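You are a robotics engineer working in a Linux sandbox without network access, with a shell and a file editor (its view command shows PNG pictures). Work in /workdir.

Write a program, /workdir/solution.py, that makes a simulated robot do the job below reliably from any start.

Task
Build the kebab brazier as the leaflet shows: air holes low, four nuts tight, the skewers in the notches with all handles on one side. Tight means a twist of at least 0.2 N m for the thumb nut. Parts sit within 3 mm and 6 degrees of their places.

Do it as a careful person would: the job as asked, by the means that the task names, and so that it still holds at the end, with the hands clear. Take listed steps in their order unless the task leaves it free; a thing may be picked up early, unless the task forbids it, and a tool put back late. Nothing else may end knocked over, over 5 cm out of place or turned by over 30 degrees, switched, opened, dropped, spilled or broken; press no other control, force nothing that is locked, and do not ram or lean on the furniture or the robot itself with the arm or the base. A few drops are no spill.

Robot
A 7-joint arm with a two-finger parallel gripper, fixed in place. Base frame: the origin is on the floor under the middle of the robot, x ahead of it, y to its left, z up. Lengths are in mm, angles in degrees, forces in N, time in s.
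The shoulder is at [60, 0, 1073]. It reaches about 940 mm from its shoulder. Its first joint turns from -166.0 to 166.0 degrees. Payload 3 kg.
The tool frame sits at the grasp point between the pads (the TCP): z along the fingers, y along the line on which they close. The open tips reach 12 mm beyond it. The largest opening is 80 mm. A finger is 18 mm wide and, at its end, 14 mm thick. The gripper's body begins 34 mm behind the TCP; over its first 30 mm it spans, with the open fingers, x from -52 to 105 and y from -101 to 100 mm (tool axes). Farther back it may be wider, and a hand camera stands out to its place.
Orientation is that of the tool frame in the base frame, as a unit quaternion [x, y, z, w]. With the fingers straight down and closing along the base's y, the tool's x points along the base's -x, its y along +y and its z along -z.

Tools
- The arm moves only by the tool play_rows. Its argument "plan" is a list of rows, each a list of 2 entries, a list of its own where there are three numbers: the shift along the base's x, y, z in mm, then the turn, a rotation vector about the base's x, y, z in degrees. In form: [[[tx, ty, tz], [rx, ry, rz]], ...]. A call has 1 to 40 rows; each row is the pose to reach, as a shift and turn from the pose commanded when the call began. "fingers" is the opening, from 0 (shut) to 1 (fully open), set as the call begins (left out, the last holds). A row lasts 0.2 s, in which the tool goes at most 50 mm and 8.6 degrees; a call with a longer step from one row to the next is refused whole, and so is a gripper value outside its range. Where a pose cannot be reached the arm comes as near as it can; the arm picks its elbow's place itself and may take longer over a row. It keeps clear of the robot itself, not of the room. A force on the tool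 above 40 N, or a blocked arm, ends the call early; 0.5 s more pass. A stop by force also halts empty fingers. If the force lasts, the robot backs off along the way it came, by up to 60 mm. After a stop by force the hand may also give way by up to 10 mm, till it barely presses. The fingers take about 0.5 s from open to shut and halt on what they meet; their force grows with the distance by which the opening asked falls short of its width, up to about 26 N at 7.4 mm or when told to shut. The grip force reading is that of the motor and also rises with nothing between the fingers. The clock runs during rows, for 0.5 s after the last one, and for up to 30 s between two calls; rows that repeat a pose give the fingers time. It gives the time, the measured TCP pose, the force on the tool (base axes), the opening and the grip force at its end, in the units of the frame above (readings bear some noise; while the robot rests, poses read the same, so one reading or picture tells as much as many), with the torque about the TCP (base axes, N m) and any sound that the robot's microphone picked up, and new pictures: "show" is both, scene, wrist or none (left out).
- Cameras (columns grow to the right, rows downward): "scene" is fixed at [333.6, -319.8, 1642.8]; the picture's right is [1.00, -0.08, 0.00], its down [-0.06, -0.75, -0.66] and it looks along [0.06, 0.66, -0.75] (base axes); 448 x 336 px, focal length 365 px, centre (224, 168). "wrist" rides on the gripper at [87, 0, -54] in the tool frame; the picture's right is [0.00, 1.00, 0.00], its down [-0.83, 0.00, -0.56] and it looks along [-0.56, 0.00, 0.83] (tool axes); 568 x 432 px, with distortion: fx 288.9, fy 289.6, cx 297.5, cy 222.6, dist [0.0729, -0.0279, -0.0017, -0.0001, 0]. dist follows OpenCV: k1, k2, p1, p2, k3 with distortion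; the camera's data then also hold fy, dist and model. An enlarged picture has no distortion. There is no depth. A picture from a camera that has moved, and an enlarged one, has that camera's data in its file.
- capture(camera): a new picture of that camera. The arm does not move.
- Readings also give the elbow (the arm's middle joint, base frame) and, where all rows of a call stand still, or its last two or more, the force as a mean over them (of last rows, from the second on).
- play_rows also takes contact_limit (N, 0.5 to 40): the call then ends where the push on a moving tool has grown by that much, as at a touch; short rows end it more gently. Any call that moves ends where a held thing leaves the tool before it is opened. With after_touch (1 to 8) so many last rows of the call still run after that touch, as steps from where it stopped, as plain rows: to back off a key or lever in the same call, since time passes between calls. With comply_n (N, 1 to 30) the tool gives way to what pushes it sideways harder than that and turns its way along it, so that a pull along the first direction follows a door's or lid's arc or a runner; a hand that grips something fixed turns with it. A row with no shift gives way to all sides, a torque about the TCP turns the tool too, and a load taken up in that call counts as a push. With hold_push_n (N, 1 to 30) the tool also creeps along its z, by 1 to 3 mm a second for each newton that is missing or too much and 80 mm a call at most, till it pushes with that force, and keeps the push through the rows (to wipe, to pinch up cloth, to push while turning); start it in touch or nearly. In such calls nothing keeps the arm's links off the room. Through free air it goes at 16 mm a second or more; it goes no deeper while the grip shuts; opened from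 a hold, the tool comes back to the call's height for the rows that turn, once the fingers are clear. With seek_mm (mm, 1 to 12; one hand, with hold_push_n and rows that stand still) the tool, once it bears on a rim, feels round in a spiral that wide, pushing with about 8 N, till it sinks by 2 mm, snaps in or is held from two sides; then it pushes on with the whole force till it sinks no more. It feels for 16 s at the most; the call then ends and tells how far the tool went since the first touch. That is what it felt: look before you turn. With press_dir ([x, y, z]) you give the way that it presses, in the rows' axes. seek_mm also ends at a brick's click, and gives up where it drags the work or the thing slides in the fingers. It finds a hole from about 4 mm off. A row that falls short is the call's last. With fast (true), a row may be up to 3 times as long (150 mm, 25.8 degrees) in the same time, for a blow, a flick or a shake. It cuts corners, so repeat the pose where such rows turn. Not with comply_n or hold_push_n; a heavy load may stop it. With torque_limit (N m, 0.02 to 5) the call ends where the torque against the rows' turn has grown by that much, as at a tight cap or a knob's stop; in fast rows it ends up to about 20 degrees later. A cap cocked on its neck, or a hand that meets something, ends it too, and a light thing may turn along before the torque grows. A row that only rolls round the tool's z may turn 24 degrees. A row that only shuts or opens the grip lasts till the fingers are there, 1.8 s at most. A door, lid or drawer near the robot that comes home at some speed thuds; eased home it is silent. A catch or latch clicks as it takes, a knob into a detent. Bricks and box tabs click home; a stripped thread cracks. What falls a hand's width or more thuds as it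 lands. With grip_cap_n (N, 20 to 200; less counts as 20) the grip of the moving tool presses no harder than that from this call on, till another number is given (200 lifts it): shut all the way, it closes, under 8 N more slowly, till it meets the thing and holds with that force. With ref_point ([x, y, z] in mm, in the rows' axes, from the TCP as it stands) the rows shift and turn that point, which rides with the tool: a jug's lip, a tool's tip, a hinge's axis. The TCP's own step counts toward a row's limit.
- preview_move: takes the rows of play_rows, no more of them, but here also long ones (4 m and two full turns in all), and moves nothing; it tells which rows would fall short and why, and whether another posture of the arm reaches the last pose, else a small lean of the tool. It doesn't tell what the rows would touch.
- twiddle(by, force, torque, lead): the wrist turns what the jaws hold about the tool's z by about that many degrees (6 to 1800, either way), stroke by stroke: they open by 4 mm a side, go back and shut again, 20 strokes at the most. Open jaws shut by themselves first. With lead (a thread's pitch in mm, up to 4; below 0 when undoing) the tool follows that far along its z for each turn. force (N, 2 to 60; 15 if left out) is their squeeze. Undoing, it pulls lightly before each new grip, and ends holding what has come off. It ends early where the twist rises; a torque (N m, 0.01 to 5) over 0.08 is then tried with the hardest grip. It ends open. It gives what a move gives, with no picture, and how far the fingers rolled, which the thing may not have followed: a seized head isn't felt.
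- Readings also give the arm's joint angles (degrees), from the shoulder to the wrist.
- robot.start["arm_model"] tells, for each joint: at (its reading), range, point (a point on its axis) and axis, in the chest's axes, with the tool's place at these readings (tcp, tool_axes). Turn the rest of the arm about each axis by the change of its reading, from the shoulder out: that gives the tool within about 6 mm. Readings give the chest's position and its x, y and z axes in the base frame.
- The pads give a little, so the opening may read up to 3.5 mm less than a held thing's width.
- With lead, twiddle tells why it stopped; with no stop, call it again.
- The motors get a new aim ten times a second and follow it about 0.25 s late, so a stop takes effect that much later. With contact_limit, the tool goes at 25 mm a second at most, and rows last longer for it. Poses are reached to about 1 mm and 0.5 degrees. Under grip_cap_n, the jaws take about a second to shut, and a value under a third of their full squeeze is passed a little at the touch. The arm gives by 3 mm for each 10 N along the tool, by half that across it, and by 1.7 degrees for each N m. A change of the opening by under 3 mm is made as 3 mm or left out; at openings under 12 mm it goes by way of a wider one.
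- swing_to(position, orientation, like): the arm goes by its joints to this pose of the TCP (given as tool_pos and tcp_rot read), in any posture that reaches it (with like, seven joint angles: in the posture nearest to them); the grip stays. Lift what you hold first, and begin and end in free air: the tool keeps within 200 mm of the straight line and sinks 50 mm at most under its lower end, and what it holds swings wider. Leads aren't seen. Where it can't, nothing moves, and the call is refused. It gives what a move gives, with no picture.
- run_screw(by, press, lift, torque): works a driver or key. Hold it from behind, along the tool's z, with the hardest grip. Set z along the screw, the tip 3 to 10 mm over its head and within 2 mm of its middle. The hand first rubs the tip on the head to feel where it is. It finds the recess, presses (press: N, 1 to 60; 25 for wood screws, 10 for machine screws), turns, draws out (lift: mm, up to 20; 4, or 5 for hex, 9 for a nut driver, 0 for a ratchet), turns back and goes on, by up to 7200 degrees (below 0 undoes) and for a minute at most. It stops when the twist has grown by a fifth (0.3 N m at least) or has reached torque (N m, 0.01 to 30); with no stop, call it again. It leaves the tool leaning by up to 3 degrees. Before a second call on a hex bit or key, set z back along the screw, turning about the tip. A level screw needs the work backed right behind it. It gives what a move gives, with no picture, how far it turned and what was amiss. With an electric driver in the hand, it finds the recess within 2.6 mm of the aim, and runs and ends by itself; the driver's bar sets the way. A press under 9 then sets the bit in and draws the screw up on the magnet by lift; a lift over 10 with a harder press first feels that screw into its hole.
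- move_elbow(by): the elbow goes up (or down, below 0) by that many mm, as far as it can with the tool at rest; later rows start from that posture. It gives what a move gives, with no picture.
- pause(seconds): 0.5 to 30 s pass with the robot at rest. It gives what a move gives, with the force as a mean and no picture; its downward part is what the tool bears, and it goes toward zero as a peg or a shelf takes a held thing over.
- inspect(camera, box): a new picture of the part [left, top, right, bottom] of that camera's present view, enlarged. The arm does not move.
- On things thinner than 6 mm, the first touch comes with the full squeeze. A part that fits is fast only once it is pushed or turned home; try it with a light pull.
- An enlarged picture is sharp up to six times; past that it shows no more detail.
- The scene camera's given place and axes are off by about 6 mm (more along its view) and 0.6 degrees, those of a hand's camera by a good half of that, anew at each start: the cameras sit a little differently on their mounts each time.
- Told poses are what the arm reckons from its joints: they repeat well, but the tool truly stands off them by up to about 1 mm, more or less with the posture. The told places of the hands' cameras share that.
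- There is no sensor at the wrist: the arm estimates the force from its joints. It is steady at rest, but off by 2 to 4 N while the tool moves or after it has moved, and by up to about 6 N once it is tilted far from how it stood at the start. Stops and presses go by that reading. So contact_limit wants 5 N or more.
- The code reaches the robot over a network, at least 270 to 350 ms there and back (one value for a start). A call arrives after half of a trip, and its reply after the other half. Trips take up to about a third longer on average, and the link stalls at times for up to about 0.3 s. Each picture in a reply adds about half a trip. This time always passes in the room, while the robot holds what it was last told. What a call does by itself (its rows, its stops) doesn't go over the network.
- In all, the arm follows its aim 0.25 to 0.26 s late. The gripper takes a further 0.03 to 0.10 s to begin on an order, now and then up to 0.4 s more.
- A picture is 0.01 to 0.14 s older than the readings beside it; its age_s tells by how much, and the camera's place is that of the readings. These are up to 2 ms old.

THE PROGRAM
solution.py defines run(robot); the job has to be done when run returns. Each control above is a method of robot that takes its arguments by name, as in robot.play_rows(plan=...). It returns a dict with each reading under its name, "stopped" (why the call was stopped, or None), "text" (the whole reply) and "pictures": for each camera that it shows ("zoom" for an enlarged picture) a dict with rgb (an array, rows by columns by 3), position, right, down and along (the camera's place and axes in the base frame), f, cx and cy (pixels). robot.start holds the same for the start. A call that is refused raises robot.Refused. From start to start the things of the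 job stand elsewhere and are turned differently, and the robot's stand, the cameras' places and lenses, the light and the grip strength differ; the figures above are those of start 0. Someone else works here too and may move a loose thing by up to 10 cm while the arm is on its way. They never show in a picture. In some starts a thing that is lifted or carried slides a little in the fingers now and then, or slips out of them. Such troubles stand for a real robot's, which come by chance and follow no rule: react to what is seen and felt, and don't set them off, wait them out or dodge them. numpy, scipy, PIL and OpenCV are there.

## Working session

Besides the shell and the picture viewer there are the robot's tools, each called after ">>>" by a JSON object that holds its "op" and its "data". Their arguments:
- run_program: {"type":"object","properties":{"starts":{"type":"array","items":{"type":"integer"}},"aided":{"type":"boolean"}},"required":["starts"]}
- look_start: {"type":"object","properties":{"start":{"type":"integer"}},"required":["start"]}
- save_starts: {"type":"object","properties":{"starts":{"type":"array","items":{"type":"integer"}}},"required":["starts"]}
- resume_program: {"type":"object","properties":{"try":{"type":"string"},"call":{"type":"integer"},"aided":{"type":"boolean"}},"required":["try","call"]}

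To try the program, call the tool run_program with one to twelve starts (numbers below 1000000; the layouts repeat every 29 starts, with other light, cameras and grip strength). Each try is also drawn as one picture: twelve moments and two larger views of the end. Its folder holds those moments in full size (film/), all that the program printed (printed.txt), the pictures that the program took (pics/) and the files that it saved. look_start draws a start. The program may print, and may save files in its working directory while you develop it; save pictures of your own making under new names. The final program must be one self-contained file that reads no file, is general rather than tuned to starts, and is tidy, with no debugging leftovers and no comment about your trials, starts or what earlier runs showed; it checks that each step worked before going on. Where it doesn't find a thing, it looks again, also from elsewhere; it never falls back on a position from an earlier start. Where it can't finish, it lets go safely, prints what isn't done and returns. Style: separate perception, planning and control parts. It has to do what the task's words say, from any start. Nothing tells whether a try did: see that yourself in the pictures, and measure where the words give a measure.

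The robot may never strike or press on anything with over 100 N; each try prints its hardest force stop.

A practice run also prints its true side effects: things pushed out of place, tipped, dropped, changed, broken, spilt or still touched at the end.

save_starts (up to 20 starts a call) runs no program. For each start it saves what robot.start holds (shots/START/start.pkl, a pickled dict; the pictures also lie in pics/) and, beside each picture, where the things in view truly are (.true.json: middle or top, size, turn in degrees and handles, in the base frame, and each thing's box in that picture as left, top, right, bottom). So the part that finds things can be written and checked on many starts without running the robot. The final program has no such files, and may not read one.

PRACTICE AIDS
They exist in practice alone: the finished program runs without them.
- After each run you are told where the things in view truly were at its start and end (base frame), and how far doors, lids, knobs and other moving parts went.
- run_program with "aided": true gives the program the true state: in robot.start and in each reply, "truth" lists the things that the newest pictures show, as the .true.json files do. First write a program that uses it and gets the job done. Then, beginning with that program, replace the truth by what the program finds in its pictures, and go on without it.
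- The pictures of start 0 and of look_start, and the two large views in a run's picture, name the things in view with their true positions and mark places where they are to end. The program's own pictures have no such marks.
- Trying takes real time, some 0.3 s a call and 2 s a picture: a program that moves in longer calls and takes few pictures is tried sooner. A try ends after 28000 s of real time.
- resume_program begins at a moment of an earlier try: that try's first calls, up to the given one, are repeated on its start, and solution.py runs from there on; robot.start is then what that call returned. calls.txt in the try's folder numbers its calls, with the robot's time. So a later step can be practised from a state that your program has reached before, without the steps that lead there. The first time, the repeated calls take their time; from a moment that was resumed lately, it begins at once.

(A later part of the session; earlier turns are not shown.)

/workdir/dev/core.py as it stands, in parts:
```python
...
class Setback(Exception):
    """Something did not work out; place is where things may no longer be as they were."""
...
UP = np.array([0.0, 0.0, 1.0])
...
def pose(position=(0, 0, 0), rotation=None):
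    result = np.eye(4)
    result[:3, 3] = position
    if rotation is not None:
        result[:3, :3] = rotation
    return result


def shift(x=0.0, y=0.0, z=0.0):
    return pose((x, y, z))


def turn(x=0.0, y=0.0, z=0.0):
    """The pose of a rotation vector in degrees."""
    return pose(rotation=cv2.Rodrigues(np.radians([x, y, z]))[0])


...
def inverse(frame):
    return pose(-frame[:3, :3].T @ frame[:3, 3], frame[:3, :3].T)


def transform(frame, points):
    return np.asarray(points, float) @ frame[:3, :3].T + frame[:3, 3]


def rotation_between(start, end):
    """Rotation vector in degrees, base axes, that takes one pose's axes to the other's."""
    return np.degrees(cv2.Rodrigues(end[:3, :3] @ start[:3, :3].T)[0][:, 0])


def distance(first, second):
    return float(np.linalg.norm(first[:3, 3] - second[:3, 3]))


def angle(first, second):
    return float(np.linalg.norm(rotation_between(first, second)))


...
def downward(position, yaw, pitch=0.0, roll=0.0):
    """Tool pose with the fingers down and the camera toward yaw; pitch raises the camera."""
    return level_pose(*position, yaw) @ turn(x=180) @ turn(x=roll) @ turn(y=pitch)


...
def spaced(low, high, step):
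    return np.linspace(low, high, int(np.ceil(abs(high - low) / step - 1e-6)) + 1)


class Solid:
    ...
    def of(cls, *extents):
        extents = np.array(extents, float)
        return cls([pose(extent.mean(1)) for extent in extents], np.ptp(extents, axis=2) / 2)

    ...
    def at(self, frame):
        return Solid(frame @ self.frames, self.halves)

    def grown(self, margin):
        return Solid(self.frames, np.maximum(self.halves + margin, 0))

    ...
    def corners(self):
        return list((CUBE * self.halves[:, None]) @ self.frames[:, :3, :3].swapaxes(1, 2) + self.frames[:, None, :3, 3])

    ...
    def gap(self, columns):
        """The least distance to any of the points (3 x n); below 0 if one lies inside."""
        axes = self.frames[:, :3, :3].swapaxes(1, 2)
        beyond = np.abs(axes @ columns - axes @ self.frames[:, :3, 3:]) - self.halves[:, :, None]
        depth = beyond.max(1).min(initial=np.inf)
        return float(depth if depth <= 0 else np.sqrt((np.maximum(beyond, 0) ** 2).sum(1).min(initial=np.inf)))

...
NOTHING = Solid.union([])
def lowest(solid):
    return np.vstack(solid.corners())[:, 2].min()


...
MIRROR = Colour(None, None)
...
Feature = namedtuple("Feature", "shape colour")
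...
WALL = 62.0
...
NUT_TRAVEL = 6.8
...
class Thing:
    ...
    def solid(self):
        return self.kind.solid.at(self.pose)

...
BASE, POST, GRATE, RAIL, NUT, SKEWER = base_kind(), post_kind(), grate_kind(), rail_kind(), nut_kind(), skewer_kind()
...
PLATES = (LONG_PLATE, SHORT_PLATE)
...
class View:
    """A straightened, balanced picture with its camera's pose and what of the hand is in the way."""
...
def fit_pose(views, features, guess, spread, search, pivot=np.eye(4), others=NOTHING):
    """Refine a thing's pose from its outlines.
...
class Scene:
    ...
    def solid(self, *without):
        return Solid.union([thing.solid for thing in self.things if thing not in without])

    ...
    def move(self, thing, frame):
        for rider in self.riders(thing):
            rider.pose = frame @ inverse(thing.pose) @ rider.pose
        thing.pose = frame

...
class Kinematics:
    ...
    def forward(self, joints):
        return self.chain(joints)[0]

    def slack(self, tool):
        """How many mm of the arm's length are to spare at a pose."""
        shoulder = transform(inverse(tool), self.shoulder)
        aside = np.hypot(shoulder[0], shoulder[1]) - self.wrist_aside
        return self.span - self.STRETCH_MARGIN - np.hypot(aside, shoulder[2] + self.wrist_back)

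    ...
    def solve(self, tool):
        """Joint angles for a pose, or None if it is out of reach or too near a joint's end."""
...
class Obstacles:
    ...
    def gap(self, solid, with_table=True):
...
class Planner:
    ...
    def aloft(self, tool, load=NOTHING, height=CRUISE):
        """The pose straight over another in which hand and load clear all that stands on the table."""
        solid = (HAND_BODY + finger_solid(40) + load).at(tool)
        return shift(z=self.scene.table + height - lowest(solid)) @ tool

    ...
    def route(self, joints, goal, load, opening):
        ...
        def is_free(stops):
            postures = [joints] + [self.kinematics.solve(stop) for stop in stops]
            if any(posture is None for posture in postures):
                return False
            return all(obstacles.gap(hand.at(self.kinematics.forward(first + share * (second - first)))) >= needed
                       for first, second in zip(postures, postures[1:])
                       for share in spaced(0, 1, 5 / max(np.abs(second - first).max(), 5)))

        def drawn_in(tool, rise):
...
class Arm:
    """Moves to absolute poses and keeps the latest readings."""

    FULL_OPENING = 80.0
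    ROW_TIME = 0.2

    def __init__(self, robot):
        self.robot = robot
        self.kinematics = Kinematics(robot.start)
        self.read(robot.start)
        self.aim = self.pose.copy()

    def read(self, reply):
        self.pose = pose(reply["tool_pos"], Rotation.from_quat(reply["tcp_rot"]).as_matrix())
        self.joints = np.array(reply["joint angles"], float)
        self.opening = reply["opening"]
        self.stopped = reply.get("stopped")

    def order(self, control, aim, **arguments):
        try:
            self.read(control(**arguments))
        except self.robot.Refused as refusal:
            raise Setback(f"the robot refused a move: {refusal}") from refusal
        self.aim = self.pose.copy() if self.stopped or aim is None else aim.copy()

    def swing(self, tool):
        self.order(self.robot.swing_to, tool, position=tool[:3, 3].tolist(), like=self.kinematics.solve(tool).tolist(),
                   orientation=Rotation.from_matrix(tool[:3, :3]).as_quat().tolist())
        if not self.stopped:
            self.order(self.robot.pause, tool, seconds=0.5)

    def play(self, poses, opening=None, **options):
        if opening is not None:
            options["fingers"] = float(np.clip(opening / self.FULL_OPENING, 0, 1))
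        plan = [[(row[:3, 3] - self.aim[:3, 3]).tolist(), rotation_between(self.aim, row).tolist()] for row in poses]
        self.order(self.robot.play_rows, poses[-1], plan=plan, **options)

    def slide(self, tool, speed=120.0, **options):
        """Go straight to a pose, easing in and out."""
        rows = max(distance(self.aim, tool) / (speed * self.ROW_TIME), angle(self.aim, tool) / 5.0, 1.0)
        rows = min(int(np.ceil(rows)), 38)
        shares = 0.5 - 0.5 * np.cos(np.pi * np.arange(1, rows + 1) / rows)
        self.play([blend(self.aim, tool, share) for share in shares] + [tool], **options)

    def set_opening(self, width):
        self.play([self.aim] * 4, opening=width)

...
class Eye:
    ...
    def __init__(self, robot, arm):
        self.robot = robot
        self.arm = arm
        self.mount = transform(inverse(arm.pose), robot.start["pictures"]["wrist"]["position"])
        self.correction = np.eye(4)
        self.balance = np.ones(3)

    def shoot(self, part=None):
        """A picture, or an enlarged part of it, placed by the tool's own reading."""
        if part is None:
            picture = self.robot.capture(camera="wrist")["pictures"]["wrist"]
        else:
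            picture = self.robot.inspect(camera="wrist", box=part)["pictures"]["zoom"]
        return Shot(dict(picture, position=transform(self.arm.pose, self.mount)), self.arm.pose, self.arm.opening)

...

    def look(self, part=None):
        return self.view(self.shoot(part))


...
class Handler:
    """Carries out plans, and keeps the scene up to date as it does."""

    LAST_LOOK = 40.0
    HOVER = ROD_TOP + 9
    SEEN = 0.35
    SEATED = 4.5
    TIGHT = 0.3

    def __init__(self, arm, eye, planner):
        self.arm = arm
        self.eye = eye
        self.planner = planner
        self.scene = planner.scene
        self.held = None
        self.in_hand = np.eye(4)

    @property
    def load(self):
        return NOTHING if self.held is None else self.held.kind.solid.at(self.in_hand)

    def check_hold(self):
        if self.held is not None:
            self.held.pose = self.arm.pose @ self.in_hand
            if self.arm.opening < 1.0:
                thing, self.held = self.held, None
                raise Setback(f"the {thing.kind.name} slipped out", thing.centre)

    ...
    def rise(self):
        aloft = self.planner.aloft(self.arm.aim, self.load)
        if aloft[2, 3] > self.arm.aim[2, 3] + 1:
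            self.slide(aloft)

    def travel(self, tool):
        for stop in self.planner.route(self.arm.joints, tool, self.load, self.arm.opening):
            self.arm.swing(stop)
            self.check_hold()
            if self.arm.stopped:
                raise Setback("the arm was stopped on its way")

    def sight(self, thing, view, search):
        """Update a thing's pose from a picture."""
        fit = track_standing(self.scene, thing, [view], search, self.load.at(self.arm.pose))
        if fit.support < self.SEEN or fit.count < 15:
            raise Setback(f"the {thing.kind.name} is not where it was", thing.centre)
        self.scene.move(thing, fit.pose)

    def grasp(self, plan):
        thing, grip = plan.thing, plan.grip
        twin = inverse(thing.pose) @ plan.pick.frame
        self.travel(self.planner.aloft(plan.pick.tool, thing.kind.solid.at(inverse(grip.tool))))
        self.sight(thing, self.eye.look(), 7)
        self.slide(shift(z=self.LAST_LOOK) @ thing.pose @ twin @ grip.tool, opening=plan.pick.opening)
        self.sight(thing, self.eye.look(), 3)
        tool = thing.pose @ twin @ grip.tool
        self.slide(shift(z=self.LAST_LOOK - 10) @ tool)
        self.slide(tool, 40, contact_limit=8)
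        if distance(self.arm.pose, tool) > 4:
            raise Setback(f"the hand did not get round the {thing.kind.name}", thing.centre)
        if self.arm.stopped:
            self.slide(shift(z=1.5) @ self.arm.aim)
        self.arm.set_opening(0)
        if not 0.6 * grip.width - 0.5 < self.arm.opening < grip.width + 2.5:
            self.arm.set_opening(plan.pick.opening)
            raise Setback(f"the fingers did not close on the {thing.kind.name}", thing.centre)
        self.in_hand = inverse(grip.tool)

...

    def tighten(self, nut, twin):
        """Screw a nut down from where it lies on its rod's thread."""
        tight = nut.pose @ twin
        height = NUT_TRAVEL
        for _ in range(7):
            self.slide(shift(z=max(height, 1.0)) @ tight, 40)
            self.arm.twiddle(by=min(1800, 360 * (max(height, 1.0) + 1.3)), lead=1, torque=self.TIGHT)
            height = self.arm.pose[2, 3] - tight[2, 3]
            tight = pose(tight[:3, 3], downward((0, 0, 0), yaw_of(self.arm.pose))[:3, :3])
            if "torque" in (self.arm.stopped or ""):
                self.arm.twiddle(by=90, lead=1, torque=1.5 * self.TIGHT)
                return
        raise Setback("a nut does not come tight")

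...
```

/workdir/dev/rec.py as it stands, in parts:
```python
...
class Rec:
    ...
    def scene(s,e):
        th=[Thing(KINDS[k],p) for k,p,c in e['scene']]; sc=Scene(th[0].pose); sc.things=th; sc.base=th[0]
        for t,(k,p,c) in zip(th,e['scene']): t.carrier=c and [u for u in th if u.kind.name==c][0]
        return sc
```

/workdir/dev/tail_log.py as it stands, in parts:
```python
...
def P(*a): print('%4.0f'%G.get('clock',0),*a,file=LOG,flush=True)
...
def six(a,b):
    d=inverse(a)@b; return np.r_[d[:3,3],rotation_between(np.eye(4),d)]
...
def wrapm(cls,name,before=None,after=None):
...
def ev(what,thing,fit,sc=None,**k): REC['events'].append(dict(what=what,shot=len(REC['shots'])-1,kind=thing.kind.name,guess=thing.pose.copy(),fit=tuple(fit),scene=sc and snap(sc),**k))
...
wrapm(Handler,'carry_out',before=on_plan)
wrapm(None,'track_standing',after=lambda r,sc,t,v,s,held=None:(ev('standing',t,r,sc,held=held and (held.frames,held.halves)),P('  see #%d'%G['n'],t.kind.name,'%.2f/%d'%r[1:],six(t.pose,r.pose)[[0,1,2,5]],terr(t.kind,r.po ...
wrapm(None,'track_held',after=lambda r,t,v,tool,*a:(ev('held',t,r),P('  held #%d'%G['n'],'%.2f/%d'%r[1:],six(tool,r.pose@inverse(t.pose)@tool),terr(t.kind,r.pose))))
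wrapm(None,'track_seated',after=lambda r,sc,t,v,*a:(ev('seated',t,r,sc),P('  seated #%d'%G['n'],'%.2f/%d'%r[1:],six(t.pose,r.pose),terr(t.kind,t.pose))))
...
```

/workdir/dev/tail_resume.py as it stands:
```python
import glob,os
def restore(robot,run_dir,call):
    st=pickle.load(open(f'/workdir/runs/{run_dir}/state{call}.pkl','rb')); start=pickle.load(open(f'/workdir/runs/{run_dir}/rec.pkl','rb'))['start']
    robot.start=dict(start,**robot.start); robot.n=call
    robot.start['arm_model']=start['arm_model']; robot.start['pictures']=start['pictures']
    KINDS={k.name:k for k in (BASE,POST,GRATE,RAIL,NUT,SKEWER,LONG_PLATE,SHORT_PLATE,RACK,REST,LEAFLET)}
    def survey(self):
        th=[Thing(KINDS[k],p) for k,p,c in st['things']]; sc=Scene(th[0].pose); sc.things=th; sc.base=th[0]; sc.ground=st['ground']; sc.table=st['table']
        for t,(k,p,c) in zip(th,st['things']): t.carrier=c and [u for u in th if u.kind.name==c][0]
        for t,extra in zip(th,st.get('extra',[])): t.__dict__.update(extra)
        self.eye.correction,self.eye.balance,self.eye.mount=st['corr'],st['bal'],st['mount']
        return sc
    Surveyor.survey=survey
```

```bash
cd /workdir; cat > src/47_tracking.py <<'EOF'
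# ----------------------------------------------------------------------------
# Perception: following a known thing from close by
# ----------------------------------------------------------------------------

def track_standing(scene, thing, views, search, held=NOTHING):
    """The fit of a thing that should still be about where it was."""
    kind = thing.kind
    features = kind.features[:1] if kind in PLATES else kind.features
    loose = 1.5 * (kind is SKEWER)
    turning = {POST: 8.0, NUT: 0.0}.get(kind, 1.5)
    return fit_pose(views, features, thing.pose, (search, search, loose, loose, loose, turning), search,
                    inverse(thing.pose) @ pose(thing.centre), scene.solid(thing) + held)


def track_base(scene, view, held):
    """The base as it shows from the arm's present posture."""
    return fit_pose([view], BASE.features, scene.base.pose, (1, 1, 0, 0, 0, 0.3), 3,
                    others=scene.solid(scene.base) + held)


def track_held(thing, view, tool):
    """The fit of a thing between the pads, where it may have slid and swung."""
    features = [Feature(each.shape, MIRROR) for each in thing.kind.features] if thing.kind in PLATES else thing.kind.features
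    pivot = inverse(thing.pose) @ tool
    starts = [tool @ shift(z=slip) @ turn(y=swing) @ inverse(pivot) for swing, slip in ((0, 0), (-4, 2), (4, 2))]
    fits = [fit_pose([view], features, start, (1.5, 0.5, 2, 0.5, 3, 0.5), 3, pivot) for start in starts]
    return max(fits, key=lambda fit: fit.count * (1.05 if fit is fits[0] else 1))


def track_seated(scene, thing, view):
    """The fit of a thing that has just been let go of."""
    features = thing.kind.features[:1] if thing.kind in PLATES else thing.kind.features
    turning = {POST: 5.0, NUT: 0.0}.get(thing.kind, 1.5)
    return fit_pose([view], features, thing.pose, (2, 2, 0, 0, 0, turning), 4, pose(thing.kind.middle),
                    scene.solid(thing).grown(-1))
EOF
python3 - <<'EOF'
def sub(f,a,b,n=1):
    s=open(f).read(); assert s.count(a)>=1,(f,a); open(f,'w').write(s.replace(a,b) if n==0 else s.replace(a,b,n))
sub('src/70_arm.py','''        self.order(self.robot.swing_to, tool, position=tool[:3, 3].tolist(), like=self.kinematics.solve(tool).tolist(),
                   orientation=Rotation.from_matrix(tool[:3, :3]).as_quat().tolist())
        if not self.stopped:
''','''        """Go by the joints to a pose; row by row along the same way if the robot finds none."""
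        joints = self.kinematics.solve(tool)
        try:
            self.order(self.robot.swing_to, tool, position=tool[:3, 3].tolist(), like=joints.tolist(),
                       orientation=Rotation.from_matrix(tool[:3, :3]).as_quat().tolist())
        except Setback:
            self.trace(self.kinematics.way(self.joints, joints, 2.5)[1:] + [tool])
        if not self.stopped:
''')
sub('src/70_arm.py','''    def slide(self''','''    def trace(self, poses):
        for first in range(0, len(poses), self.MOST_ROWS):
            self.play(poses[first:first + self.MOST_ROWS])
            if self.stopped:
                break

    def slide(self''')
sub('src/70_arm.py','''    ROW_TIME = 0.2
''','''    ROW_TIME = 0.2
    MOST_ROWS = 40
''')
sub('src/70_arm.py','min(int(np.ceil(rows)), 38)','min(int(np.ceil(rows)), self.MOST_ROWS - 1)')
sub('src/70_arm.py','''    def look(self, part=None):
        return self.view(self.shoot(part))''','''    def look(self):
        self.latest = self.view(self.shoot())
        return self.latest

    def look_closely(self, solid, margin=40):
        """A view that is enlarged round those corners of a solid that lie in the picture."""
        frame = self.latest
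        camera = self.arm.pose @ inverse(frame.tool) @ frame.pose
        pixels = frame.pixels(transform(inverse(camera), np.vstack(solid.corners())))
        pixels = pixels[np.all((pixels > 10) & (pixels < frame.size - 10), axis=1)]
        share = np.max((np.ptp(pixels, axis=0) + 2 * margin) / frame.size) if len(pixels) else 1.0
        if share > 0.7:
            return self.look()
        size = frame.size * share
        first = np.clip((pixels.min(0) + pixels.max(0) - size) / 2, 0, frame.size - size)
        return self.view(self.shoot(np.r_[first, first + size].astype(int).tolist()))''')
sub('src/70_arm.py','''        self.balance = np.ones(3)
''','''        self.balance = np.ones(3)
''')
s=open('src/70_arm.py').read()
s=s.replace('''        self.mount = transform(inverse(arm.pose), robot.start["pictures"]["wrist"]["position"])
''','''        self.lens = View(robot.start["pictures"]["wrist"])
        self.mount = inverse(arm.pose) @ self.lens.told
''').replace('position=transform(self.arm.pose, self.mount))','position=(self.arm.pose @ self.mount)[:3, 3])')
s=s[:s.index('    def look(self):')]+'''    def look(self):
        return self.view(self.shoot())

    def look_closely(self, solid, margin=40):
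        """A view that is enlarged round those corners of a solid that lie in the picture."""
        whole = self.lens.size
        pixels = self.lens.pixels(transform(inverse(self.arm.pose @ self.mount @ self.correction), np.vstack(solid.corners())))
        pixels = pixels[np.all((pixels > 10) & (pixels < whole - 10), axis=1)]
        share = np.max((np.ptp(pixels, axis=0) + 2 * margin) / whole) if len(pixels) else 1.0
        if share > 0.7:
            return self.look()
        first = np.clip((pixels.min(0) + pixels.max(0) - whole * share) / 2, 0, whole * (1 - share))
        return self.view(self.shoot(np.r_[first, first + whole * share].astype(int).tolist()))
'''
open('src/70_arm.py','w').write(s)
sub('src/50_kinematics.py','''    def slack(self''','''    def way(self, start, end, step):
        """The tool's poses as the joints go evenly from one posture to another, by at most step degrees."""
        return [self.forward(start + share * (end - start))
                for share in spaced(0, 1, step / max(np.abs(end - start).max(), step))]

    def slack(self''')
sub('src/60_planner.py','''            return all(obstacles.gap(hand.at(self.kinematics.forward(first + share * (second - first)))) >= needed
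                       for first, second in zip(postures, postures[1:])
                       for share in spaced(0, 1, 5 / max(np.abs(second - first).max(), 5)))
''','''            return all(obstacles.gap(hand.at(tool)) >= needed for first, second in zip(postures, postures[1:])
                       for tool in self.kinematics.way(first, second, 5))
''')
s=open('src/80_handler.py').read()
a=s.index('        self.in_hand = inverse(grip.tool)'); b=s.index('    def tighten(')
s=s[:a]+'''        miss = transform(inverse(self.arm.pose), tool[:3, 3])
        self.in_hand = shift(miss[0], 0, miss[2]) @ inverse(grip.tool)

    def lift(self, thing):
        self.scene.things.remove(thing)
        self.held, thing.carrier = thing, None
        self.slide(shift(z=22) @ self.arm.aim, 40)
        self.rise()

    def watch_load(self, view, least=1.8):
        """Take note if the held thing has moved between the pads; gives by how many degrees it has swung."""
        fit = track_held(self.held, view, self.arm.pose)
        seen = inverse(self.arm.pose) @ fit.pose
        swing = rotation_between(self.in_hand, seen)[1]
        if fit.support < self.SEEN or fit.count < 15 or max(distance(seen, self.in_hand), abs(swing) / 1.4) < least:
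            return 0.0
        self.in_hand = seen
        self.check_hold()
        return swing

    def watch_base(self, view):
        """Where the base seems to stand from here."""
        base = self.scene.base
        fit = track_base(self.scene, view, self.load.at(self.arm.pose))
        if fit.tried > 60 and fit.support < 0.2:
            raise Setback("the base is not where it was", base.centre)
        if fit.count < 40 or fit.support < 0.6:
            return base.pose
        if distance(fit.pose, base.pose) > 1.8 or angle(fit.pose, base.pose) > 0.6:
            self.scene.move(base, fit.pose)
        return fit.pose

    def hover(self, place, offset):
        """Hold the thing just over a place, moved along the tool's x and y; gives the tool's pose down there."""
        tool = place @ inverse(self.in_hand)
        tool = pose(offset[0] * np.cross(UP, tool[:3, 1]) + offset[1] * tool[:3, 1]) @ tool
        self.slide(shift(z=self.scene.table + self.HOVER - lowest(self.load.at(tool))) @ tool)
        return tool

    def lower(self, tool, push):
        """Go down till the held thing meets something; gives how far over the goal that was."""
        self.slide(shift(z=-2.5) @ tool, 30, contact_limit=push)
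        return self.arm.pose[2, 3] - tool[2, 3]

    def look_at_load(self):
        return self.eye.look_closely(self.load.at(self.arm.pose))

    def enter(self, tool):
        """Start a plate into its slots. An end that catches only swings it, too lightly to be felt."""
        self.lower(shift(z=WALL - 7) @ tool, 6)
        return self.watch_load(self.look_at_load())

    def insert(self, place, reach):
        """Lower the held thing to a place, feeling about for the way in."""
        offsets, offset = iter(self.OFFSETS), np.zeros(2)
        for attempt in range(len(self.OFFSETS) + 1):
            self.hover(place, offset)
            self.watch_load(self.look_at_load(), 0.0 if attempt else 1.8)
            tool = self.hover(place, offset)
            swing = self.enter(tool) if self.held.kind in PLATES else 0.0
            if abs(swing) > 2:
                offset = offset - (2.5 * np.sign(swing), 0)
            elif self.lower(tool, 6) < reach or self.lower(tool, 11) < reach:
                return
            else:
                offset = np.array(next(offsets, (0, 0)))
            self.slide(shift(z=self.scene.table + self.HOVER - lowest(self.load.at(self.arm.aim))) @ self.arm.aim)
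        raise Setback(f"the {self.held.kind.name} does not go in")

    def deliver(self, plan):
        thing, carrier, place = self.held, plan.carrier, plan.place.frame
        seat = None if carrier is None else inverse(carrier.pose) @ place
        self.travel(self.planner.aloft(plan.place.tool, self.load))
        view = self.eye.look()
        self.watch_load(view, 2.5)
        if carrier is self.scene.base:
            place = self.watch_base(view) @ seat
        self.insert(place, self.SEATED + NUT_TRAVEL * (thing.kind is NUT and carrier is self.scene.base))
        self.held = None
        thing.pose, thing.carrier = place, carrier
        self.scene.things.append(thing)
        self.arm.set_opening(plan.place.opening)

'''+s[b:]
s=s.replace('''    TIGHT = 0.3
''','''    TIGHT = 0.3
    OFFSETS = [(0, 0), (2.5, 0), (-2.5, 0), (0, 2.5), (0, -2.5)]
''').replace('''    def sight(self, thing, view, search):''','''    def sight(self, thing, view, search):''')
open('src/80_handler.py','w').write(s)
sub('dev/tail_log.py',"'%.2f/%d'%r[1:]","'%d/%d'%r[1:]",0)
sub('dev/tail_log.py',"wrapm(None,'track_held'","wrapm(None,'track_base',after=lambda r,sc,v,held:(ev('base',sc.base,r,sc,held=(held.frames,held.halves)),P('  base #%d'%G['n'],'%d/%d'%r[1:],six(sc.base.pose,r.pose)[[0,1,5]])))\nwrapm(None,'track_held'")
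sub('dev/tail_resume.py',"st['mount']","st['mount'] if np.size(st['mount'])==16 else pose(st['mount'],(inverse(Arm(type('R',(),dict(start=start))).pose)@View(start['pictures']['wrist']).told)[:3,:3])")
EOF
python3 - <<'EOF'
import sys; sys.path.insert(0,'/workdir/dev')
from core import *
t=downward((0,0,0),30,10); print(np.cross(UP,t[:3,1]),t[:3,0])
EOF
python3 dev/build.py dev/tail_log.py
```

```text
[ 0.8660254  0.5       -0.       ] [0.85286853 0.49240388 0.17364818]
built 1898 lines
```

>>> {"op": "run_program", "data": {"starts": [0,1,2,5,8,10], "aided": true}}

```text
start 0: the program ran to its end; ended at 337 s after 200 calls; force stops 0; side effects: manghal side2 is still touched; picture: runs/023_start0/film.png
truly, at the start (base frame, mm): corner post middle [287.0, 336.0, 771.0], turned -158.0 degrees; corner post middle [423.0, 654.0, 771.0], turned -127.0 degrees; corner post middle [183.0, 349.0, 771.0], turned -143.0 degrees; corner post middle [464.0, 529.0, 771.0], turned 22.0 degrees; long plate middle [212.0, 778.0, 775.0], turned -50.0 degrees; short plate middle [139.0, 800.0, 775.0], turned -50.0 degrees; notched rail middle [4.0, 521.0, 749.0], turned -48.0 degrees; long plate middle [244.0, 805.0, 775.0], turned -50.0 degrees; short plate middle [222.0, 702.0, 775.0], turned -50.0 degrees; notched rail middle [51.0, 549.0, 749.0], turned -47.0 degrees; coal grate middle [103.0, 623.0, 766.0], turned -36.0 degrees; short skewer middle [498.0, 275.0, 764.0], turned -46.0 degrees; short skewer middle [696.0, 111.0, 746.0], turned -28.0 degrees; short skewer middle [592.0, 257.0, 764.0], turned -47.0 degrees; short skewer middle [623.0, 225.0, 764.0], turned -47.0 degrees; short skewer middle [653.0, 193.0, 764.0], turned -47.0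 degrees
truly, at the end (base frame, mm): corner post middle [423.0, 332.0, 789.0], turned -137.0 degrees; corner post middle [337.0, 571.0, 789.0], turned 131.0 degrees; corner post middle [261.0, 494.0, 789.0], turned -134.0 degrees; corner post middle [501.0, 409.0, 789.0], turned 46.0 degrees; long plate middle [343.0, 414.0, 788.0], turned -45.0 degrees; short plate middle [139.0, 800.0, 775.0], turned -50.0 degrees; notched rail middle [4.0, 521.0, 749.0], turned -48.0 degrees; long plate middle [414.0, 492.0, 873.0], turned -45.0 degrees; short plate middle [221.0, 702.0, 775.0], turned -50.0 degrees; notched rail middle [51.0, 549.0, 749.0], turned -47.0 degrees; coal grate middle [103.0, 623.0, 766.0], turned -36.0 degrees; short skewer middle [498.0, 275.0, 764.0], turned -46.0 degrees; short skewer middle [696.0, 111.0, 746.0], turned -28.0 degrees; short skewer middle [592.0, 257.0, 764.0], turned -47.0 degrees; short skewer middle [623.0, 225.0, 764.0], turned -47.0 degrees; short skewer middle [653.0, 193.0, 764.0], turned -47.0 degrees
Not done: the long plate does not go in

start 1: the program ran to its end; ended at 1433 s after 499 calls; force stops 2, the hardest at 40 N; side effects: none; picture: runs/023_start1/film.png
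truly, at the start (base frame, mm): corner post middle [562.0, 615.0, 771.0], turned -60.0 degrees; corner post middle [580.0, 106.0, 771.0], turned 66.0 degrees; corner post middle [512.0, 313.0, 771.0], turned -76.0 degrees; corner post middle [300.0, 449.0, 771.0], turned 48.0 degrees; long plate middle [394.0, 706.0, 775.0], turned -37.0 degrees; short plate middle [317.0, 710.0, 775.0], turned -37.0 degrees; notched rail middle [166.0, 485.0, 749.0], turned -47.0 degrees; long plate middle [419.0, 739.0, 775.0], turned -37.0 degrees; short plate middle [420.0, 634.0, 775.0], turned -37.0 degrees; notched rail middle [165.0, 557.0, 749.0], turned -46.0 degrees; coal grate middle [279.0, 588.0, 766.0], turned -52.0 degrees; short skewer middle [701.0, 279.0, 766.0], turned -37.0 degrees; short skewer middle [772.0, 278.0, 764.0], turned -36.0 degrees; short skewer middle [808.0, 252.0, 764.0], turned -36.0 degrees; short skewer middle [887.0, 101.0, 746.0], turned -56.0 degrees; short skewer middle [879.0, 200.0, 764.0], turned -36.0 degrees
truly, at the end (base frame, mm): corner post middle [515.0, 536.0, 789.0], turned 134.0 degrees; corner post middle [599.0, 295.0, 789.0], turned 45.0 degrees; corner post middle [677.0, 372.0, 789.0], turned -44.0 degrees; corner post middle [437.0, 459.0, 789.0], turned 135.0 degrees; long plate middle [518.0, 377.0, 788.0], turned -45.0 degrees; short plate middle [476.0, 498.0, 788.0], turned -135.0 degrees; notched rail middle [596.0, 455.0, 829.0], turned -45.0 degrees; long plate middle [596.0, 455.0, 788.0], turned -45.0 degrees; short plate middle [638.0, 334.0, 788.0], turned -135.0 degrees; notched rail middle [518.0, 377.0, 829.0], turned -45.0 degrees; coal grate middle [557.0, 416.0, 784.0], turned -45.0 degrees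; short skewer middle [540.0, 399.0, 829.0], turned -45.0 degrees; short skewer middle [486.0, 453.0, 829.0], turned -45.0 degrees; short skewer middle [514.0, 426.0, 829.0], turned -45.0 degrees; short skewer middle [591.0, 342.0, 829.0], turned -45.0 degrees; short skewer middle [566.0, 371.0, 829.0], turned -45.0 degrees

start 2: the program ran to its end; ended at 1661 s after 620 calls; force stops 1, the hardest at 40 N; side effects: none; picture: runs/023_start2/film.png
truly, at the start (base frame, mm): corner post middle [446.0, 274.0, 771.0], turned -31.0 degrees; corner post middle [420.0, 315.0, 771.0], turned 107.0 degrees; corner post middle [413.0, 217.0, 771.0], turned -41.0 degrees; corner post middle [339.0, 395.0, 771.0], turned 25.0 degrees; long plate middle [340.0, 664.0, 775.0], turned -43.0 degrees; short plate middle [264.0, 677.0, 775.0], turned -43.0 degrees; notched rail middle [129.0, 460.0, 749.0], turned -53.0 degrees; long plate middle [368.0, 694.0, 775.0], turned -43.0 degrees; short plate middle [357.0, 589.0, 775.0], turned -43.0 degrees; notched rail middle [177.0, 498.0, 749.0], turned -45.0 degrees; coal grate middle [276.0, 541.0, 766.0], turned -52.0 degrees; short skewer middle [793.0, -17.0, 746.0], turned 126.0 degrees; short skewer middle [671.0, 216.0, 746.0], turned -20.0 degrees; short skewer middle [793.0, 204.0, 764.0], turned -50.0 degrees; short skewer middle [821.0, 170.0, 764.0], turned -50.0 degrees; short skewer middle [849.0, 136.0, 764.0], turned -50.0 degrees
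truly, at the end (base frame, mm): corner post middle [479.0, 501.0, 789.0], turned 44.0 degrees; corner post middle [563.0, 259.0, 789.0], turned 45.0 degrees; corner post middle [401.0, 423.0, 789.0], turned -135.0 degrees; long plate middle [481.0, 342.0, 788.0], turned -45.0 degrees; short plate middle [440.0, 463.0, 788.0], turned -135.0 degrees; notched rail middle [482.0, 342.0, 829.0], turned -45.0 degrees; long plate middle [559.0, 419.0, 788.0], turned -45.0 degrees; short plate middle [602.0, 299.0, 788.0], turned -135.0 degrees; notched rail middle [560.0, 419.0, 829.0], turned -45.0 degrees; coal grate middle [522.0, 381.0, 784.0], turned -46.0 degrees; short skewer middle [560.0, 311.0, 829.0], turned -45.0 degrees; short skewer middle [667.0, 218.0, 746.0], turned -21.0 degrees; short skewer middle [450.0, 417.0, 829.0], turned -45.0 degrees; short skewer middle [504.0, 363.0, 829.0], turned -45.0 degrees; short skewer middle [532.0, 337.0, 829.0], turned -45.0 degrees; thumb nut middle [479.0, 500.0, 840.0], turned -132.0 degrees

start 5: the program ran to its end; ended at 1175 s after 436 calls; force stops 0; side effects: manghal nut2 is still touched; picture: runs/023_start5/film.png
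truly, at the start (base frame, mm): corner post middle [319.0, 316.0, 771.0], turned 151.0 degrees; corner post middle [497.0, 580.0, 771.0], turned 99.0 degrees; corner post middle [585.0, 288.0, 771.0], turned 129.0 degrees; corner post middle [591.0, 483.0, 771.0], turned -68.0 degrees; long plate middle [309.0, 712.0, 775.0], turned -59.0 degrees; short plate middle [240.0, 745.0, 775.0], turned -59.0 degrees; notched rail middle [90.0, 496.0, 749.0], turned -44.0 degrees; long plate middle [345.0, 733.0, 775.0], turned -59.0 degrees; short plate middle [306.0, 635.0, 775.0], turned -59.0 degrees; notched rail middle [177.0, 480.0, 749.0], turned -45.0 degrees; coal grate middle [191.0, 629.0, 766.0], turned -46.0 degrees; short skewer middle [664.0, 264.0, 764.0], turned -34.0 degrees; short skewer middle [513.0, 72.0, 746.0], turned -149.0 degrees; short skewer middle [738.0, 259.0, 764.0], turned 130.0 degrees; short skewer middle [773.0, 190.0, 764.0], turned -34.0 degrees; short skewer middle [855.0, 133.0, 746.0], turned 116.0 degrees
truly, at the end (base frame, mm): corner post middle [529.0, 296.0, 789.0], turned -135.0 degrees; corner post middle [445.0, 537.0, 789.0], turned -135.0 degrees; corner post middle [607.0, 373.0, 789.0], turned 135.0 degrees; corner post middle [366.0, 458.0, 789.0], turned -136.0 degrees; long plate middle [448.0, 378.0, 788.0], turned -45.0 degrees; short plate middle [404.0, 498.0, 788.0], turned 45.0 degrees; notched rail middle [448.0, 379.0, 839.0], turned -44.0 degrees; long plate middle [526.0, 456.0, 788.0], turned -45.0 degrees; short plate middle [569.0, 335.0, 788.0], turned -135.0 degrees; notched rail middle [526.0, 455.0, 829.0], turned -45.0 degrees; coal grate middle [486.0, 417.0, 784.0], turned -45.0 degrees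; short skewer middle [664.0, 264.0, 764.0], turned -34.0 degrees; short skewer middle [513.0, 72.0, 746.0], turned -149.0 degrees; short skewer middle [738.0, 259.0, 764.0], turned 130.0 degrees; short skewer middle [773.0, 190.0, 764.0], turned -34.0 degrees; short skewer middle [855.0, 133.0, 746.0], turned 116.0 degrees
Not done: the nut does not go in

start 8: the program ran to its end; ended at 1567 s after 555 calls; force stops 1, the hardest at 40 N; side effects: none; picture: runs/023_start8/film.png
truly, at the start (base frame, mm): corner post middle [588.0, 608.0, 771.0], turned -98.0 degrees; corner post middle [412.0, 480.0, 771.0], turned 122.0 degrees; corner post middle [513.0, 343.0, 771.0], turned 117.0 degrees; corner post middle [679.0, 511.0, 771.0], turned 112.0 degrees; long plate middle [420.0, 691.0, 775.0], turned -43.0 degrees; short plate middle [345.0, 704.0, 775.0], turned -43.0 degrees; notched rail middle [180.0, 566.0, 749.0], turned -43.0 degrees; long plate middle [449.0, 721.0, 775.0], turned -43.0 degrees; short plate middle [438.0, 616.0, 775.0], turned -43.0 degrees; notched rail middle [258.0, 549.0, 749.0], turned -45.0 degrees; coal grate middle [315.0, 596.0, 766.0], turned -45.0 degrees; short skewer middle [746.0, 247.0, 764.0], turned -44.0 degrees; short skewer middle [778.0, 216.0, 764.0], turned -44.0 degrees; short skewer middle [612.0, 238.0, 746.0], turned -44.0 degrees; short skewer middle [827.0, 176.0, 764.0], turned -46.0 degrees; short skewer middle [872.0, 124.0, 764.0], turned -44.0 degrees
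truly, at the end (base frame, mm): corner post middle [550.0, 572.0, 789.0], turned -47.0 degrees; corner post middle [471.0, 493.0, 789.0], turned -45.0 degrees; corner post middle [634.0, 330.0, 789.0], turned 45.0 degrees; corner post middle [713.0, 408.0, 789.0], turned -45.0 degrees; long plate middle [552.0, 413.0, 788.0], turned -45.0 degrees; short plate middle [509.0, 532.0, 788.0], turned -135.0 degrees; notched rail middle [553.0, 413.0, 829.0], turned -45.0 degrees; long plate middle [631.0, 490.0, 788.0], turned -45.0 degrees; short plate middle [674.0, 370.0, 788.0], turned -135.0 degrees; notched rail middle [630.0, 490.0, 829.0], turned -45.0 degrees; coal grate middle [591.0, 453.0, 784.0], turned -45.0 degrees; short skewer middle [521.0, 488.0, 829.0], turned -45.0 degrees; short skewer middle [548.0, 461.0, 829.0], turned -45.0 degrees; short skewer middle [602.0, 407.0, 829.0], turned -45.0 degrees; short skewer middle [575.0, 434.0, 829.0], turned -45.0 degrees; short skewer middle [630.0, 380.0, 829.0], turned -45.0 degrees

start 10: the program ran to its end; ended at 315 s after 192 calls; force stops 0; side effects: manghal side1 is still touched; picture: runs/023_start10/film.png
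truly, at the start (base frame, mm): corner post middle [457.0, 560.0, 771.0], turned 115.0 degrees; corner post middle [656.0, 512.0, 771.0], turned -118.0 degrees; corner post middle [502.0, 288.0, 771.0], turned -165.0 degrees; corner post middle [680.0, 473.0, 771.0], turned 61.0 degrees; long plate middle [386.0, 709.0, 775.0], turned -50.0 degrees; short plate middle [313.0, 731.0, 775.0], turned -50.0 degrees; notched rail middle [273.0, 383.0, 749.0], turned 139.0 degrees; long plate middle [418.0, 736.0, 775.0], turned -50.0 degrees; short plate middle [395.0, 633.0, 775.0], turned -50.0 degrees; notched rail middle [227.0, 510.0, 749.0], turned -45.0 degrees; coal grate middle [285.0, 559.0, 766.0], turned -49.0 degrees; short skewer middle [850.0, 217.0, 766.0], turned 144.0 degrees; short skewer middle [740.0, 224.0, 764.0], turned -41.0 degrees; short skewer middle [792.0, 13.0, 746.0], turned 131.0 degrees; short skewer middle [639.0, 260.0, 746.0], turned -49.0 degrees; short skewer middle [840.0, 138.0, 764.0], turned -41.0 degrees
truly, at the end (base frame, mm): corner post middle [516.0, 537.0, 789.0], turned -45.0 degrees; corner post middle [437.0, 459.0, 789.0], turned 136.0 degrees; corner post middle [600.0, 296.0, 789.0], turned -139.0 degrees; corner post middle [677.0, 373.0, 789.0], turned -45.0 degrees; long plate middle [516.0, 384.0, 890.0], turned -45.0 degrees; short plate middle [313.0, 731.0, 775.0], turned -50.0 degrees; notched rail middle [273.0, 383.0, 749.0], turned 139.0 degrees; long plate middle [418.0, 736.0, 775.0], turned -50.0 degrees; short plate middle [395.0, 633.0, 775.0], turned -50.0 degrees; notched rail middle [227.0, 510.0, 749.0], turned -45.0 degrees; coal grate middle [285.0, 559.0, 766.0], turned -49.0 degrees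; short skewer middle [850.0, 217.0, 766.0], turned 144.0 degrees; short skewer middle [740.0, 224.0, 764.0], turned -41.0 degrees; short skewer middle [792.0, 13.0, 746.0], turned 131.0 degrees; short skewer middle [639.0, 260.0, 746.0], turned -49.0 degrees; short skewer middle [840.0, 138.0, 764.0], turned -41.0 degrees
Not done: the long plate does not go in
```

```bash
cd /workdir; cat runs/023_start1/out.txt | cut -c1-150 | grep -v "see #" | tail -135
```

```text
 282 PLAN #163 short plate [-251.   56.    5.] -> base [115.   0.  18.] (x0 z56 y0 r0 p0) cost 1 open 23.0 16.0
 295   grasped 2.2
 303   held #176 117/139 [ 0.1  0.1  0.3 -0.1  0.2  0. ] ERR [-0.9  0.2  0.3] yaw -0.0 tilt 0/0
 303   base #176 90/90 [0.2 0.1 0. ]
 305   held #178 190/201 [ 0.1  0.1  0.4 -0.1  0.1 -0. ] ERR [-0.7  0.7  0.4] yaw 0.0 tilt 0/0
 309   lower 6 gap -2.8 F [ 0.9 -1.  -0.6] o 2.2 
 309   held #181 181/207 [ 1.   0.   1.  -0.2  2.   0.2] ERR [-2.  -1.1 -0.2] yaw -0.2 tilt 2/0
 313   held #184 194/202 [-1.   0.1 -0.7  0.1 -1.9 -0.2] ERR [-0.1  0.1  0.4] yaw 0.1 tilt 2/2
 317   lower 6 gap 6.6 F [1.1 0.  1.3] o 2.2 stopped in row 6: the force on
 317   held #187 188/202 [ 0.3 -0.  -0.7  0.1 -0.4 -0.1] ERR [-0.8 -0.4  1. ] yaw 0.1 tilt 0/0
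 319   lower 6 gap 60.7 F [0.8 0.2 0.3] o 2.2 stopped in row 3: the force on
 320   lower 11 gap 60.3 F [-1.2 -1.9  1.9] o 2.2 stopped in row 4: the force on
 323   held #192 194/202 [ 0.1 -0.1  0.   0.  -0.1  0. ] ERR [-0.4 -0.2  0.3] yaw 0.1 tilt 0/0
 328   lower 6 gap 3.4 F [ 0.7 -0.5  1.3] o 2.2 stopped in row 7: the force on
 328   held #195 182/200 [ 0.6  0.1 -2.2  0.1 -1.4 -0.1] ERR [-0.5 -0.3  2.2] yaw 0.2 tilt 2/0
 330   lower 6 gap 57.7 F [-0.3 -0.4  0.4] o 2.2 stopped in row 3: the force on
 331   lower 11 gap 57.0 F [-0.6 -0.6 -0.8] o 2.2 stopped in row 3: the force on
 334   held #200 191/201 [-0.2 -0.1  1.7 -0.   1.2  0.1] ERR [-1.3  0.1  0.8] yaw 0.1 tilt 1/1
 338   lower 6 gap -2.0 F [ 1.  -0.3  1.1] o 2.2 
 338   held #203 181/204 [ 0.5  0.1 -0.4 -0.   0.6  0. ] ERR [-1.4 -0.2  0.9] yaw -0.1 tilt 1/0
 342   lower 6 gap 0.1 F [-0.3 -0.1  4.1] o 2.2 
 347   seated #207 56/69 [ 0.  -0.5  0.   0.   0.   0. ] ERR [0.2 0.5 0.6] yaw 0.0 tilt 0/0
 347 PLAN #207 short plate [-377.   37.    5.] -> base [-115.    0.   18.] (x0 z56 y0 r0 p0) cost 1 open 23.0 16.0
 359   grasped 2.2
 367   held #220 131/141 [ 0.1  0.   0.2 -0.1  0.2  0.1] ERR [-0.9  0.1  0.7] yaw -0.0 tilt 0/0
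 367   base #220 118/118 [-0.8 -0.1  0.1]
 369   held #222 201/201 [ 0.1  0.   0.1 -0.1  0.1  0. ] ERR [-0.4 -0.5  0.8] yaw -0.0 tilt 0/0
 373   lower 6 gap -2.9 F [ 0.3 -1.2 -0.2] o 2.2 
 373   held #225 189/200 [ 0.6  0.  -0.7 -0.1  0.1  0.1] ERR [-1.5 -0.3  1.3] yaw -0.0 tilt 0/0
 378   lower 6 gap 0.1 F [-0.1 -1.   1.6] o 2.2 stopped in row 11: the force o
 381   seated #229 54/70 [-0.  -0.1  0.   0.   0.  -0.2] ERR [-0.4  0.5  0.6] yaw 0.1 tilt 0/0
 381 PLAN #229 grate [-320.  -74.    0.] -> base [-0.  0. 18.] (x0 z47 y0 r0 p0) cost 0 open 28.0 21.0
 394   grasped 7.3
 402   held #242 176/187 [-0.2 -0.2 -0.2  0.2 -0.   0.1] ERR [ 0.5 -0.2  1.4] yaw -0.3 tilt 0/0
 402   base #242 0/0 [0. 0. 0.]
 404   held #244 162/188 [-0.1 -0.  -0.2  0.1  0.   0.1] ERR [ 0.8 -0.2  0.2] yaw -0.3 tilt 0/0
 412   lower 6 gap 0.3 F [ 0.4 -1.1 -1.5] o 7.3 stopped in row 16: the force o
 415   seated #249 106/167 [ 4.4  4.8  0.   0.   0.  -0.4] ERR [-0.3 -0.2  0.1] yaw 0.0 tilt 0/0
 415 PLAN #249 rail [-325. -228.    0.] -> base [ 0. 55. 80.] (x0 z20 y0 r0 p0) cost 2 open 26.0 19.0
 428   grasped 5.9
 436   held #262 95/156 [-0.  -0.3  1.7  0.1 -0.4 -0.1] ERR [ 0.5  0.2 -1.1] yaw -0.1 tilt 0/0
 436   base #262 0/0 [0. 0. 0.]
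 438   held #264 90/158 [-0.  -0.3  1.4  0.1 -0.6 -0.1] ERR [ 0.3  0.4 -1.3] yaw -0.1 tilt 1/0
 442   lower 6 gap 3.1 F [ 0.5  0.3 -1. ] o 5.9 stopped in row 7: the force on
 446   seated #269 131/172 [-1.2  0.2  0.   0.   0.   0.1] ERR [ 0.5 -0.3  0.6] yaw 0.0 tilt 0/0
 446 PLAN #269 rail [-377. -178.    0.] -> base [ -0. -55.  80.] (x0 z20 y0 r0 p0) cost 2 open 26.0 19.0
 458   grasped 5.9
 466   held #282 91/156 [ 0.  -0.1  0.9  0.   0.3  0.1] ERR [ 0.1  0.  -0.9] yaw -0.3 tilt 0/0
 466   base #282 0/0 [0. 0. 0.]
 468   held #284 83/156 [ 0.   0.   0.1 -0.   1.  -0. ] ERR [ 0.4 -0.3  0.7] yaw -0.2 tilt 1/0
 472   lower 6 gap 10.4 F [ 2.8 -0.9 -3.1] o 5.9 stopped in row 5: the force on
 473   lower 11 gap 0.2 F [ 0.9 -1.2  2.3] o 5.9 
 477   seated #290 91/176 [-0.8 -1.1  0.   0.   0.  -0. ] ERR [ 0.8 -0.1  0.6] yaw 0.0 tilt 0/0
 477 PLAN #290 nut [  -4. -181.    0.] -> base [115.  55.  86.] (x0 z26 y0 r0 p0) cost 0 open 46.0 39.0
 490   grasped 24.6
 498   held #303 36/44 [ 0.4  0.  -0.   0.  -0.5 -0. ] 
 498   base #303 48/63 [ 0.  -0.5 -0.1]
 500   held #305 91/114 [ 0.3  0.1  0.3  0.  -0.2  0. ] 
 503   lower 6 gap 7.1 F [0.3 0.8 1.4] o 24.6 stopped in row 4: the force on
 570   twiddle {'by': 1800, 'lead': 1, 'torque': 0.3} rolled 1120.0 z 115.4 None
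 632   twiddle {'by': np.float64(1491.0594430498968), 'lead': 1, 'torque': 0.3} rolled 900.0 z 113.1 None
 657   twiddle {'by': 827.9999999999999, 'lead': 1, 'torque': 0.3} rolled 136.0 z 113.0 the twist at the wrist rose to the torque asked for
 673   twiddle {'by': 90, 'lead': 1, 'torque': 0.44999999999999996} rolled 90.0 z 112.7 None
 674   seated #317 31/52 [0.4 0.1 0.  0.  0.  0. ] 
 674 PLAN #317 nut [-155. -143.    0.] -> base [-115.   55.   86.] (x0 z26 y0 r0 p0) cost 0 open 46.0 39.0
 692   grasped 24.9
 700   held #330 10/45 [-0.   0.   0.5 -0.  -4.6 -0. ] 
 700   base #330 0/0 [0. 0. 0.]
 702   held #332 32/115 [-0.1 -0.1  0.6  0.1 -0.  -0. ] 
 706   lower 6 gap 11.3 F [-1.6 -1.7  0.1] o 24.9 stopped in row 4: the force on
 772   twiddle {'by': 1800, 'lead': 1, 'torque': 0.3} rolled 1110.0 z 116.9 None
 834   twiddle {'by': 1800, 'lead': 1, 'torque': 0.3} rolled 890.0 z 113.0 None
 867   twiddle {'by': 827.9999999999999, 'lead': 1, 'torque': 0.3} rolled 184.0 z 112.8 the twist at the wrist rose to the torque asked for
 876   twiddle {'by': 90, 'lead': 1, 'torque': 0.44999999999999996} rolled 90.0 z 112.7 None
 878   seated #344 47/55 [ 0.2 -0.5  0.   0.   0.   0. ] 
 878 PLAN #344 nut [-171.  -90.    0.] -> base [-115.  -55.   86.] (x0 z26 y0 r0 p0) cost 2 open 46.0 39.0
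 891   STOP play_rows stopped in row 1: the force on the tool passed its limit at 40 N (the readings are from after the stop); the commanded pose is n
 891   grasped 24.4
 898   held #357 39/44 [-0.5 -0.   0.9  0.  -0.4 -0. ] 
 898   base #357 0/0 [0. 0. 0.]
 900   held #359 88/111 [-0.3 -0.1  0.8  0.  -0.4  0. ] 
 903   lower 6 gap 11.7 F [-0.8 -1.7 -0.3] o 24.4 stopped in row 4: the force on
 904   lower 11 gap 7.3 F [0.2 0.  1.9] o 24.4 stopped in row 3: the force on
 971   twiddle {'by': 1800, 'lead': 1, 'torque': 0.3} rolled 1120.0 z 115.6 None
1033   twiddle {'by': np.float64(1563.0594430499132), 'lead': 1, 'torque': 0.3} rolled 900.0 z 112.7 None
1059   twiddle {'by': 827.9999999999999, 'lead': 1, 'torque': 0.3} rolled 136.0 z 113.9 the twist at the wrist rose to the torque asked for
1074   twiddle {'by': 90, 'lead': 1, 'torque': 0.44999999999999996} rolled 90.0 z 114.3 None
1076   seated #372 40/55 [ 0.9 -0.9  0.   0.   0.   0. ] 
1076 PLAN #372 nut [ 219. -147.    0.] -> base [115. -55.  86.] (x0 z26 y0 r0 p0) cost 0 open 46.0 39.0
1093   grasped 24.9
1101   held #385 40/44 [ 0.6  0.1 -0.2 -0.1  0.6 -0. ] 
1101   base #385 90/90 [-0.1 -0.8  0. ]
1103   held #387 93/115 [ 0.3 -0.   0.1 -0.1  0.4  0. ] 
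1106   lower 6 gap 7.1 F [ 1.  -0.3  1.8] o 24.9 stopped in row 4: the force on
1173   twiddle {'by': 1800, 'lead': 1, 'torque': 0.3} rolled 1140.0 z 116.8 None
1235   twiddle {'by': 1800, 'lead': 1, 'torque': 0.3} rolled 900.0 z 113.6 None
1260   twiddle {'by': np.float64(843.059443049913), 'lead': 1, 'torque': 0.3} rolled 135.0 z 112.6 the twist at the wrist rose to the torque asked for
1276   twiddle {'by': 90, 'lead': 1, 'torque': 0.44999999999999996} rolled 90.0 z 113.6 None
1278   seated #399 39/52 [ 0.9 -1.5  0.   0.   0.   0. ] 
1278 PLAN #399 skewer [249.  55.  24.] -> base [-76. -24.  89.] (x-70 z5 y180 r0 p0) cost 2 open 26.0 29.0
1292   grasped 14.6
1299   held #412 63/103 [-0.1 -0.  -1.  -0.   0.9 -0.2] ERR [ 0.3  1.5 -0.4] yaw 0.4 tilt 1/2
1299   base #412 68/76 [-0.5 -0.8 -0.2]
1301   held #414 107/171 [ 0.3  0.2 -2.4  0.  -0.1 -0.2] ERR [-0.   1.4  1.6] yaw -0.2 tilt 0/2
1305   lower 6 gap -0.7 F [ 2.3 -0.4  1.6] o 14.6 stopped in row 7: the force on
1309   seated #419 118/144 [-0.7 -0.4  0.   0.   0.  -0. ] ERR [0.3 0.7 0.6] yaw -0.2 tilt 0/0
1309 PLAN #419 skewer [293.  62.  24.] -> base [-38. -24.  89.] (x-70 z5 y180 r0 p0) cost 5 open 36.0 29.0
1323   grasped 14.6
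1330   held #432 68/105 [-0.1 -0.2 -0.6 -0.   1.3  0. ] ERR [ 0.2  0.3 -1.6] yaw 0.0 tilt 1/1
1330   base #432 63/67 [-0.1 -0.8 -0.2]
1332   held #434 111/171 [ 0.4  0.1 -2.5  0.1 -0.4 -0. ] ERR [-0.2  0.8  2.2] yaw 0.1 tilt 1/1
1337   lower 6 gap -0.3 F [ 1.7 -1.2  1.8] o 14.6 stopped in row 7: the force on
1340   seated #439 123/143 [-0.1 -0.2  0.   0.   0.   0. ] ERR [-0.6  0.5  0.6] yaw -0.2 tilt 0/0
1340 PLAN #439 skewer [198.   6.  26.] -> base [  0. -24.  89.] (x-90 z6 y180 r0 p-13) cost 12 open 36.0 25.0
1353   grasped 14.8
1361   held #452 40/66 [-1.3 -0.  -1.1 -0.   2.2 -0.2] ERR [1.6 3.  1.4] yaw -0.0 tilt 2/3
1361   base #452 52/70 [-0.2 -0.1 -0.1]
1363   held #454 55/146 [-0.8 -0.2 -1.3  0.1  3.7 -0. ] ERR [ 0.9  1.5 -0.3] yaw -0.0 tilt 4/4
1367   lower 6 gap -0.8 F [ 1.9 -2.3  4.7] o 14.8 
1370   seated #459 80/106 [-0.9 -0.1  0.   0.   0.  -0. ] ERR [0.7 1.1 0.6] yaw -0.1 tilt 0/0
1370 PLAN #459 skewer [380.  76.  24.] -> base [ 38. -24.  89.] (x-70 z5 y180 r0 p-6) cost 5 open 36.0 25.0
1384   grasped 14.6
1392   held #472 60/100 [-0.3  0.2 -1.7 -0.1 -1.1 -0.3] ERR [0.9 1.6 1.9] yaw 0.2 tilt 1/2
1392   base #472 55/60 [-0.5 -0.9 -0.1]
1394   held #474 111/176 [ 1.1 -0.1 -0.8  0.1  1.2  0.2] ERR [-0.5  0.6  0.9] yaw -0.3 tilt 1/3
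1398   lower 6 gap -0.7 F [ 1.2 -1.5  1.3] o 14.6 stopped in row 7: the force on
1402   seated #479 109/137 [-1.2 -0.2  0.   0.   0.  -0. ] ERR [0.7 1.9 0.6] yaw -0.1 tilt 0/0
1402 PLAN #479 skewer [458.  12.   3.] -> base [ 76. -24.  89.] (x-108 z5 y180 r0 p-6) cost 24 open 36.0 29.0
1415   grasped 14.6
1422   held #492 17/49 [ 0.  -0.2 -0.9  0.  -0.8 -0.3] ERR [ 3.   3.6 -0.7] yaw 0.1 tilt 1/1
1422   base #492 31/43 [-0.3 -0.8 -0.2]
1424   held #494 42/118 [-0.3 -0.2 -0.8 -0.1 -1.9 -0.4] ERR [2.9 4.1 1.6] yaw 0.3 tilt 2/1
1429   lower 6 gap -1.9 F [ 1.  -1.2  1.7] o 14.6 
1432   seated #499 77/107 [-2.6  0.3  0.   0.   0.  -0.1] ERR [3.6 4.3 0.6] yaw 0.0 tilt 0/0
1432 END cpu 27
```

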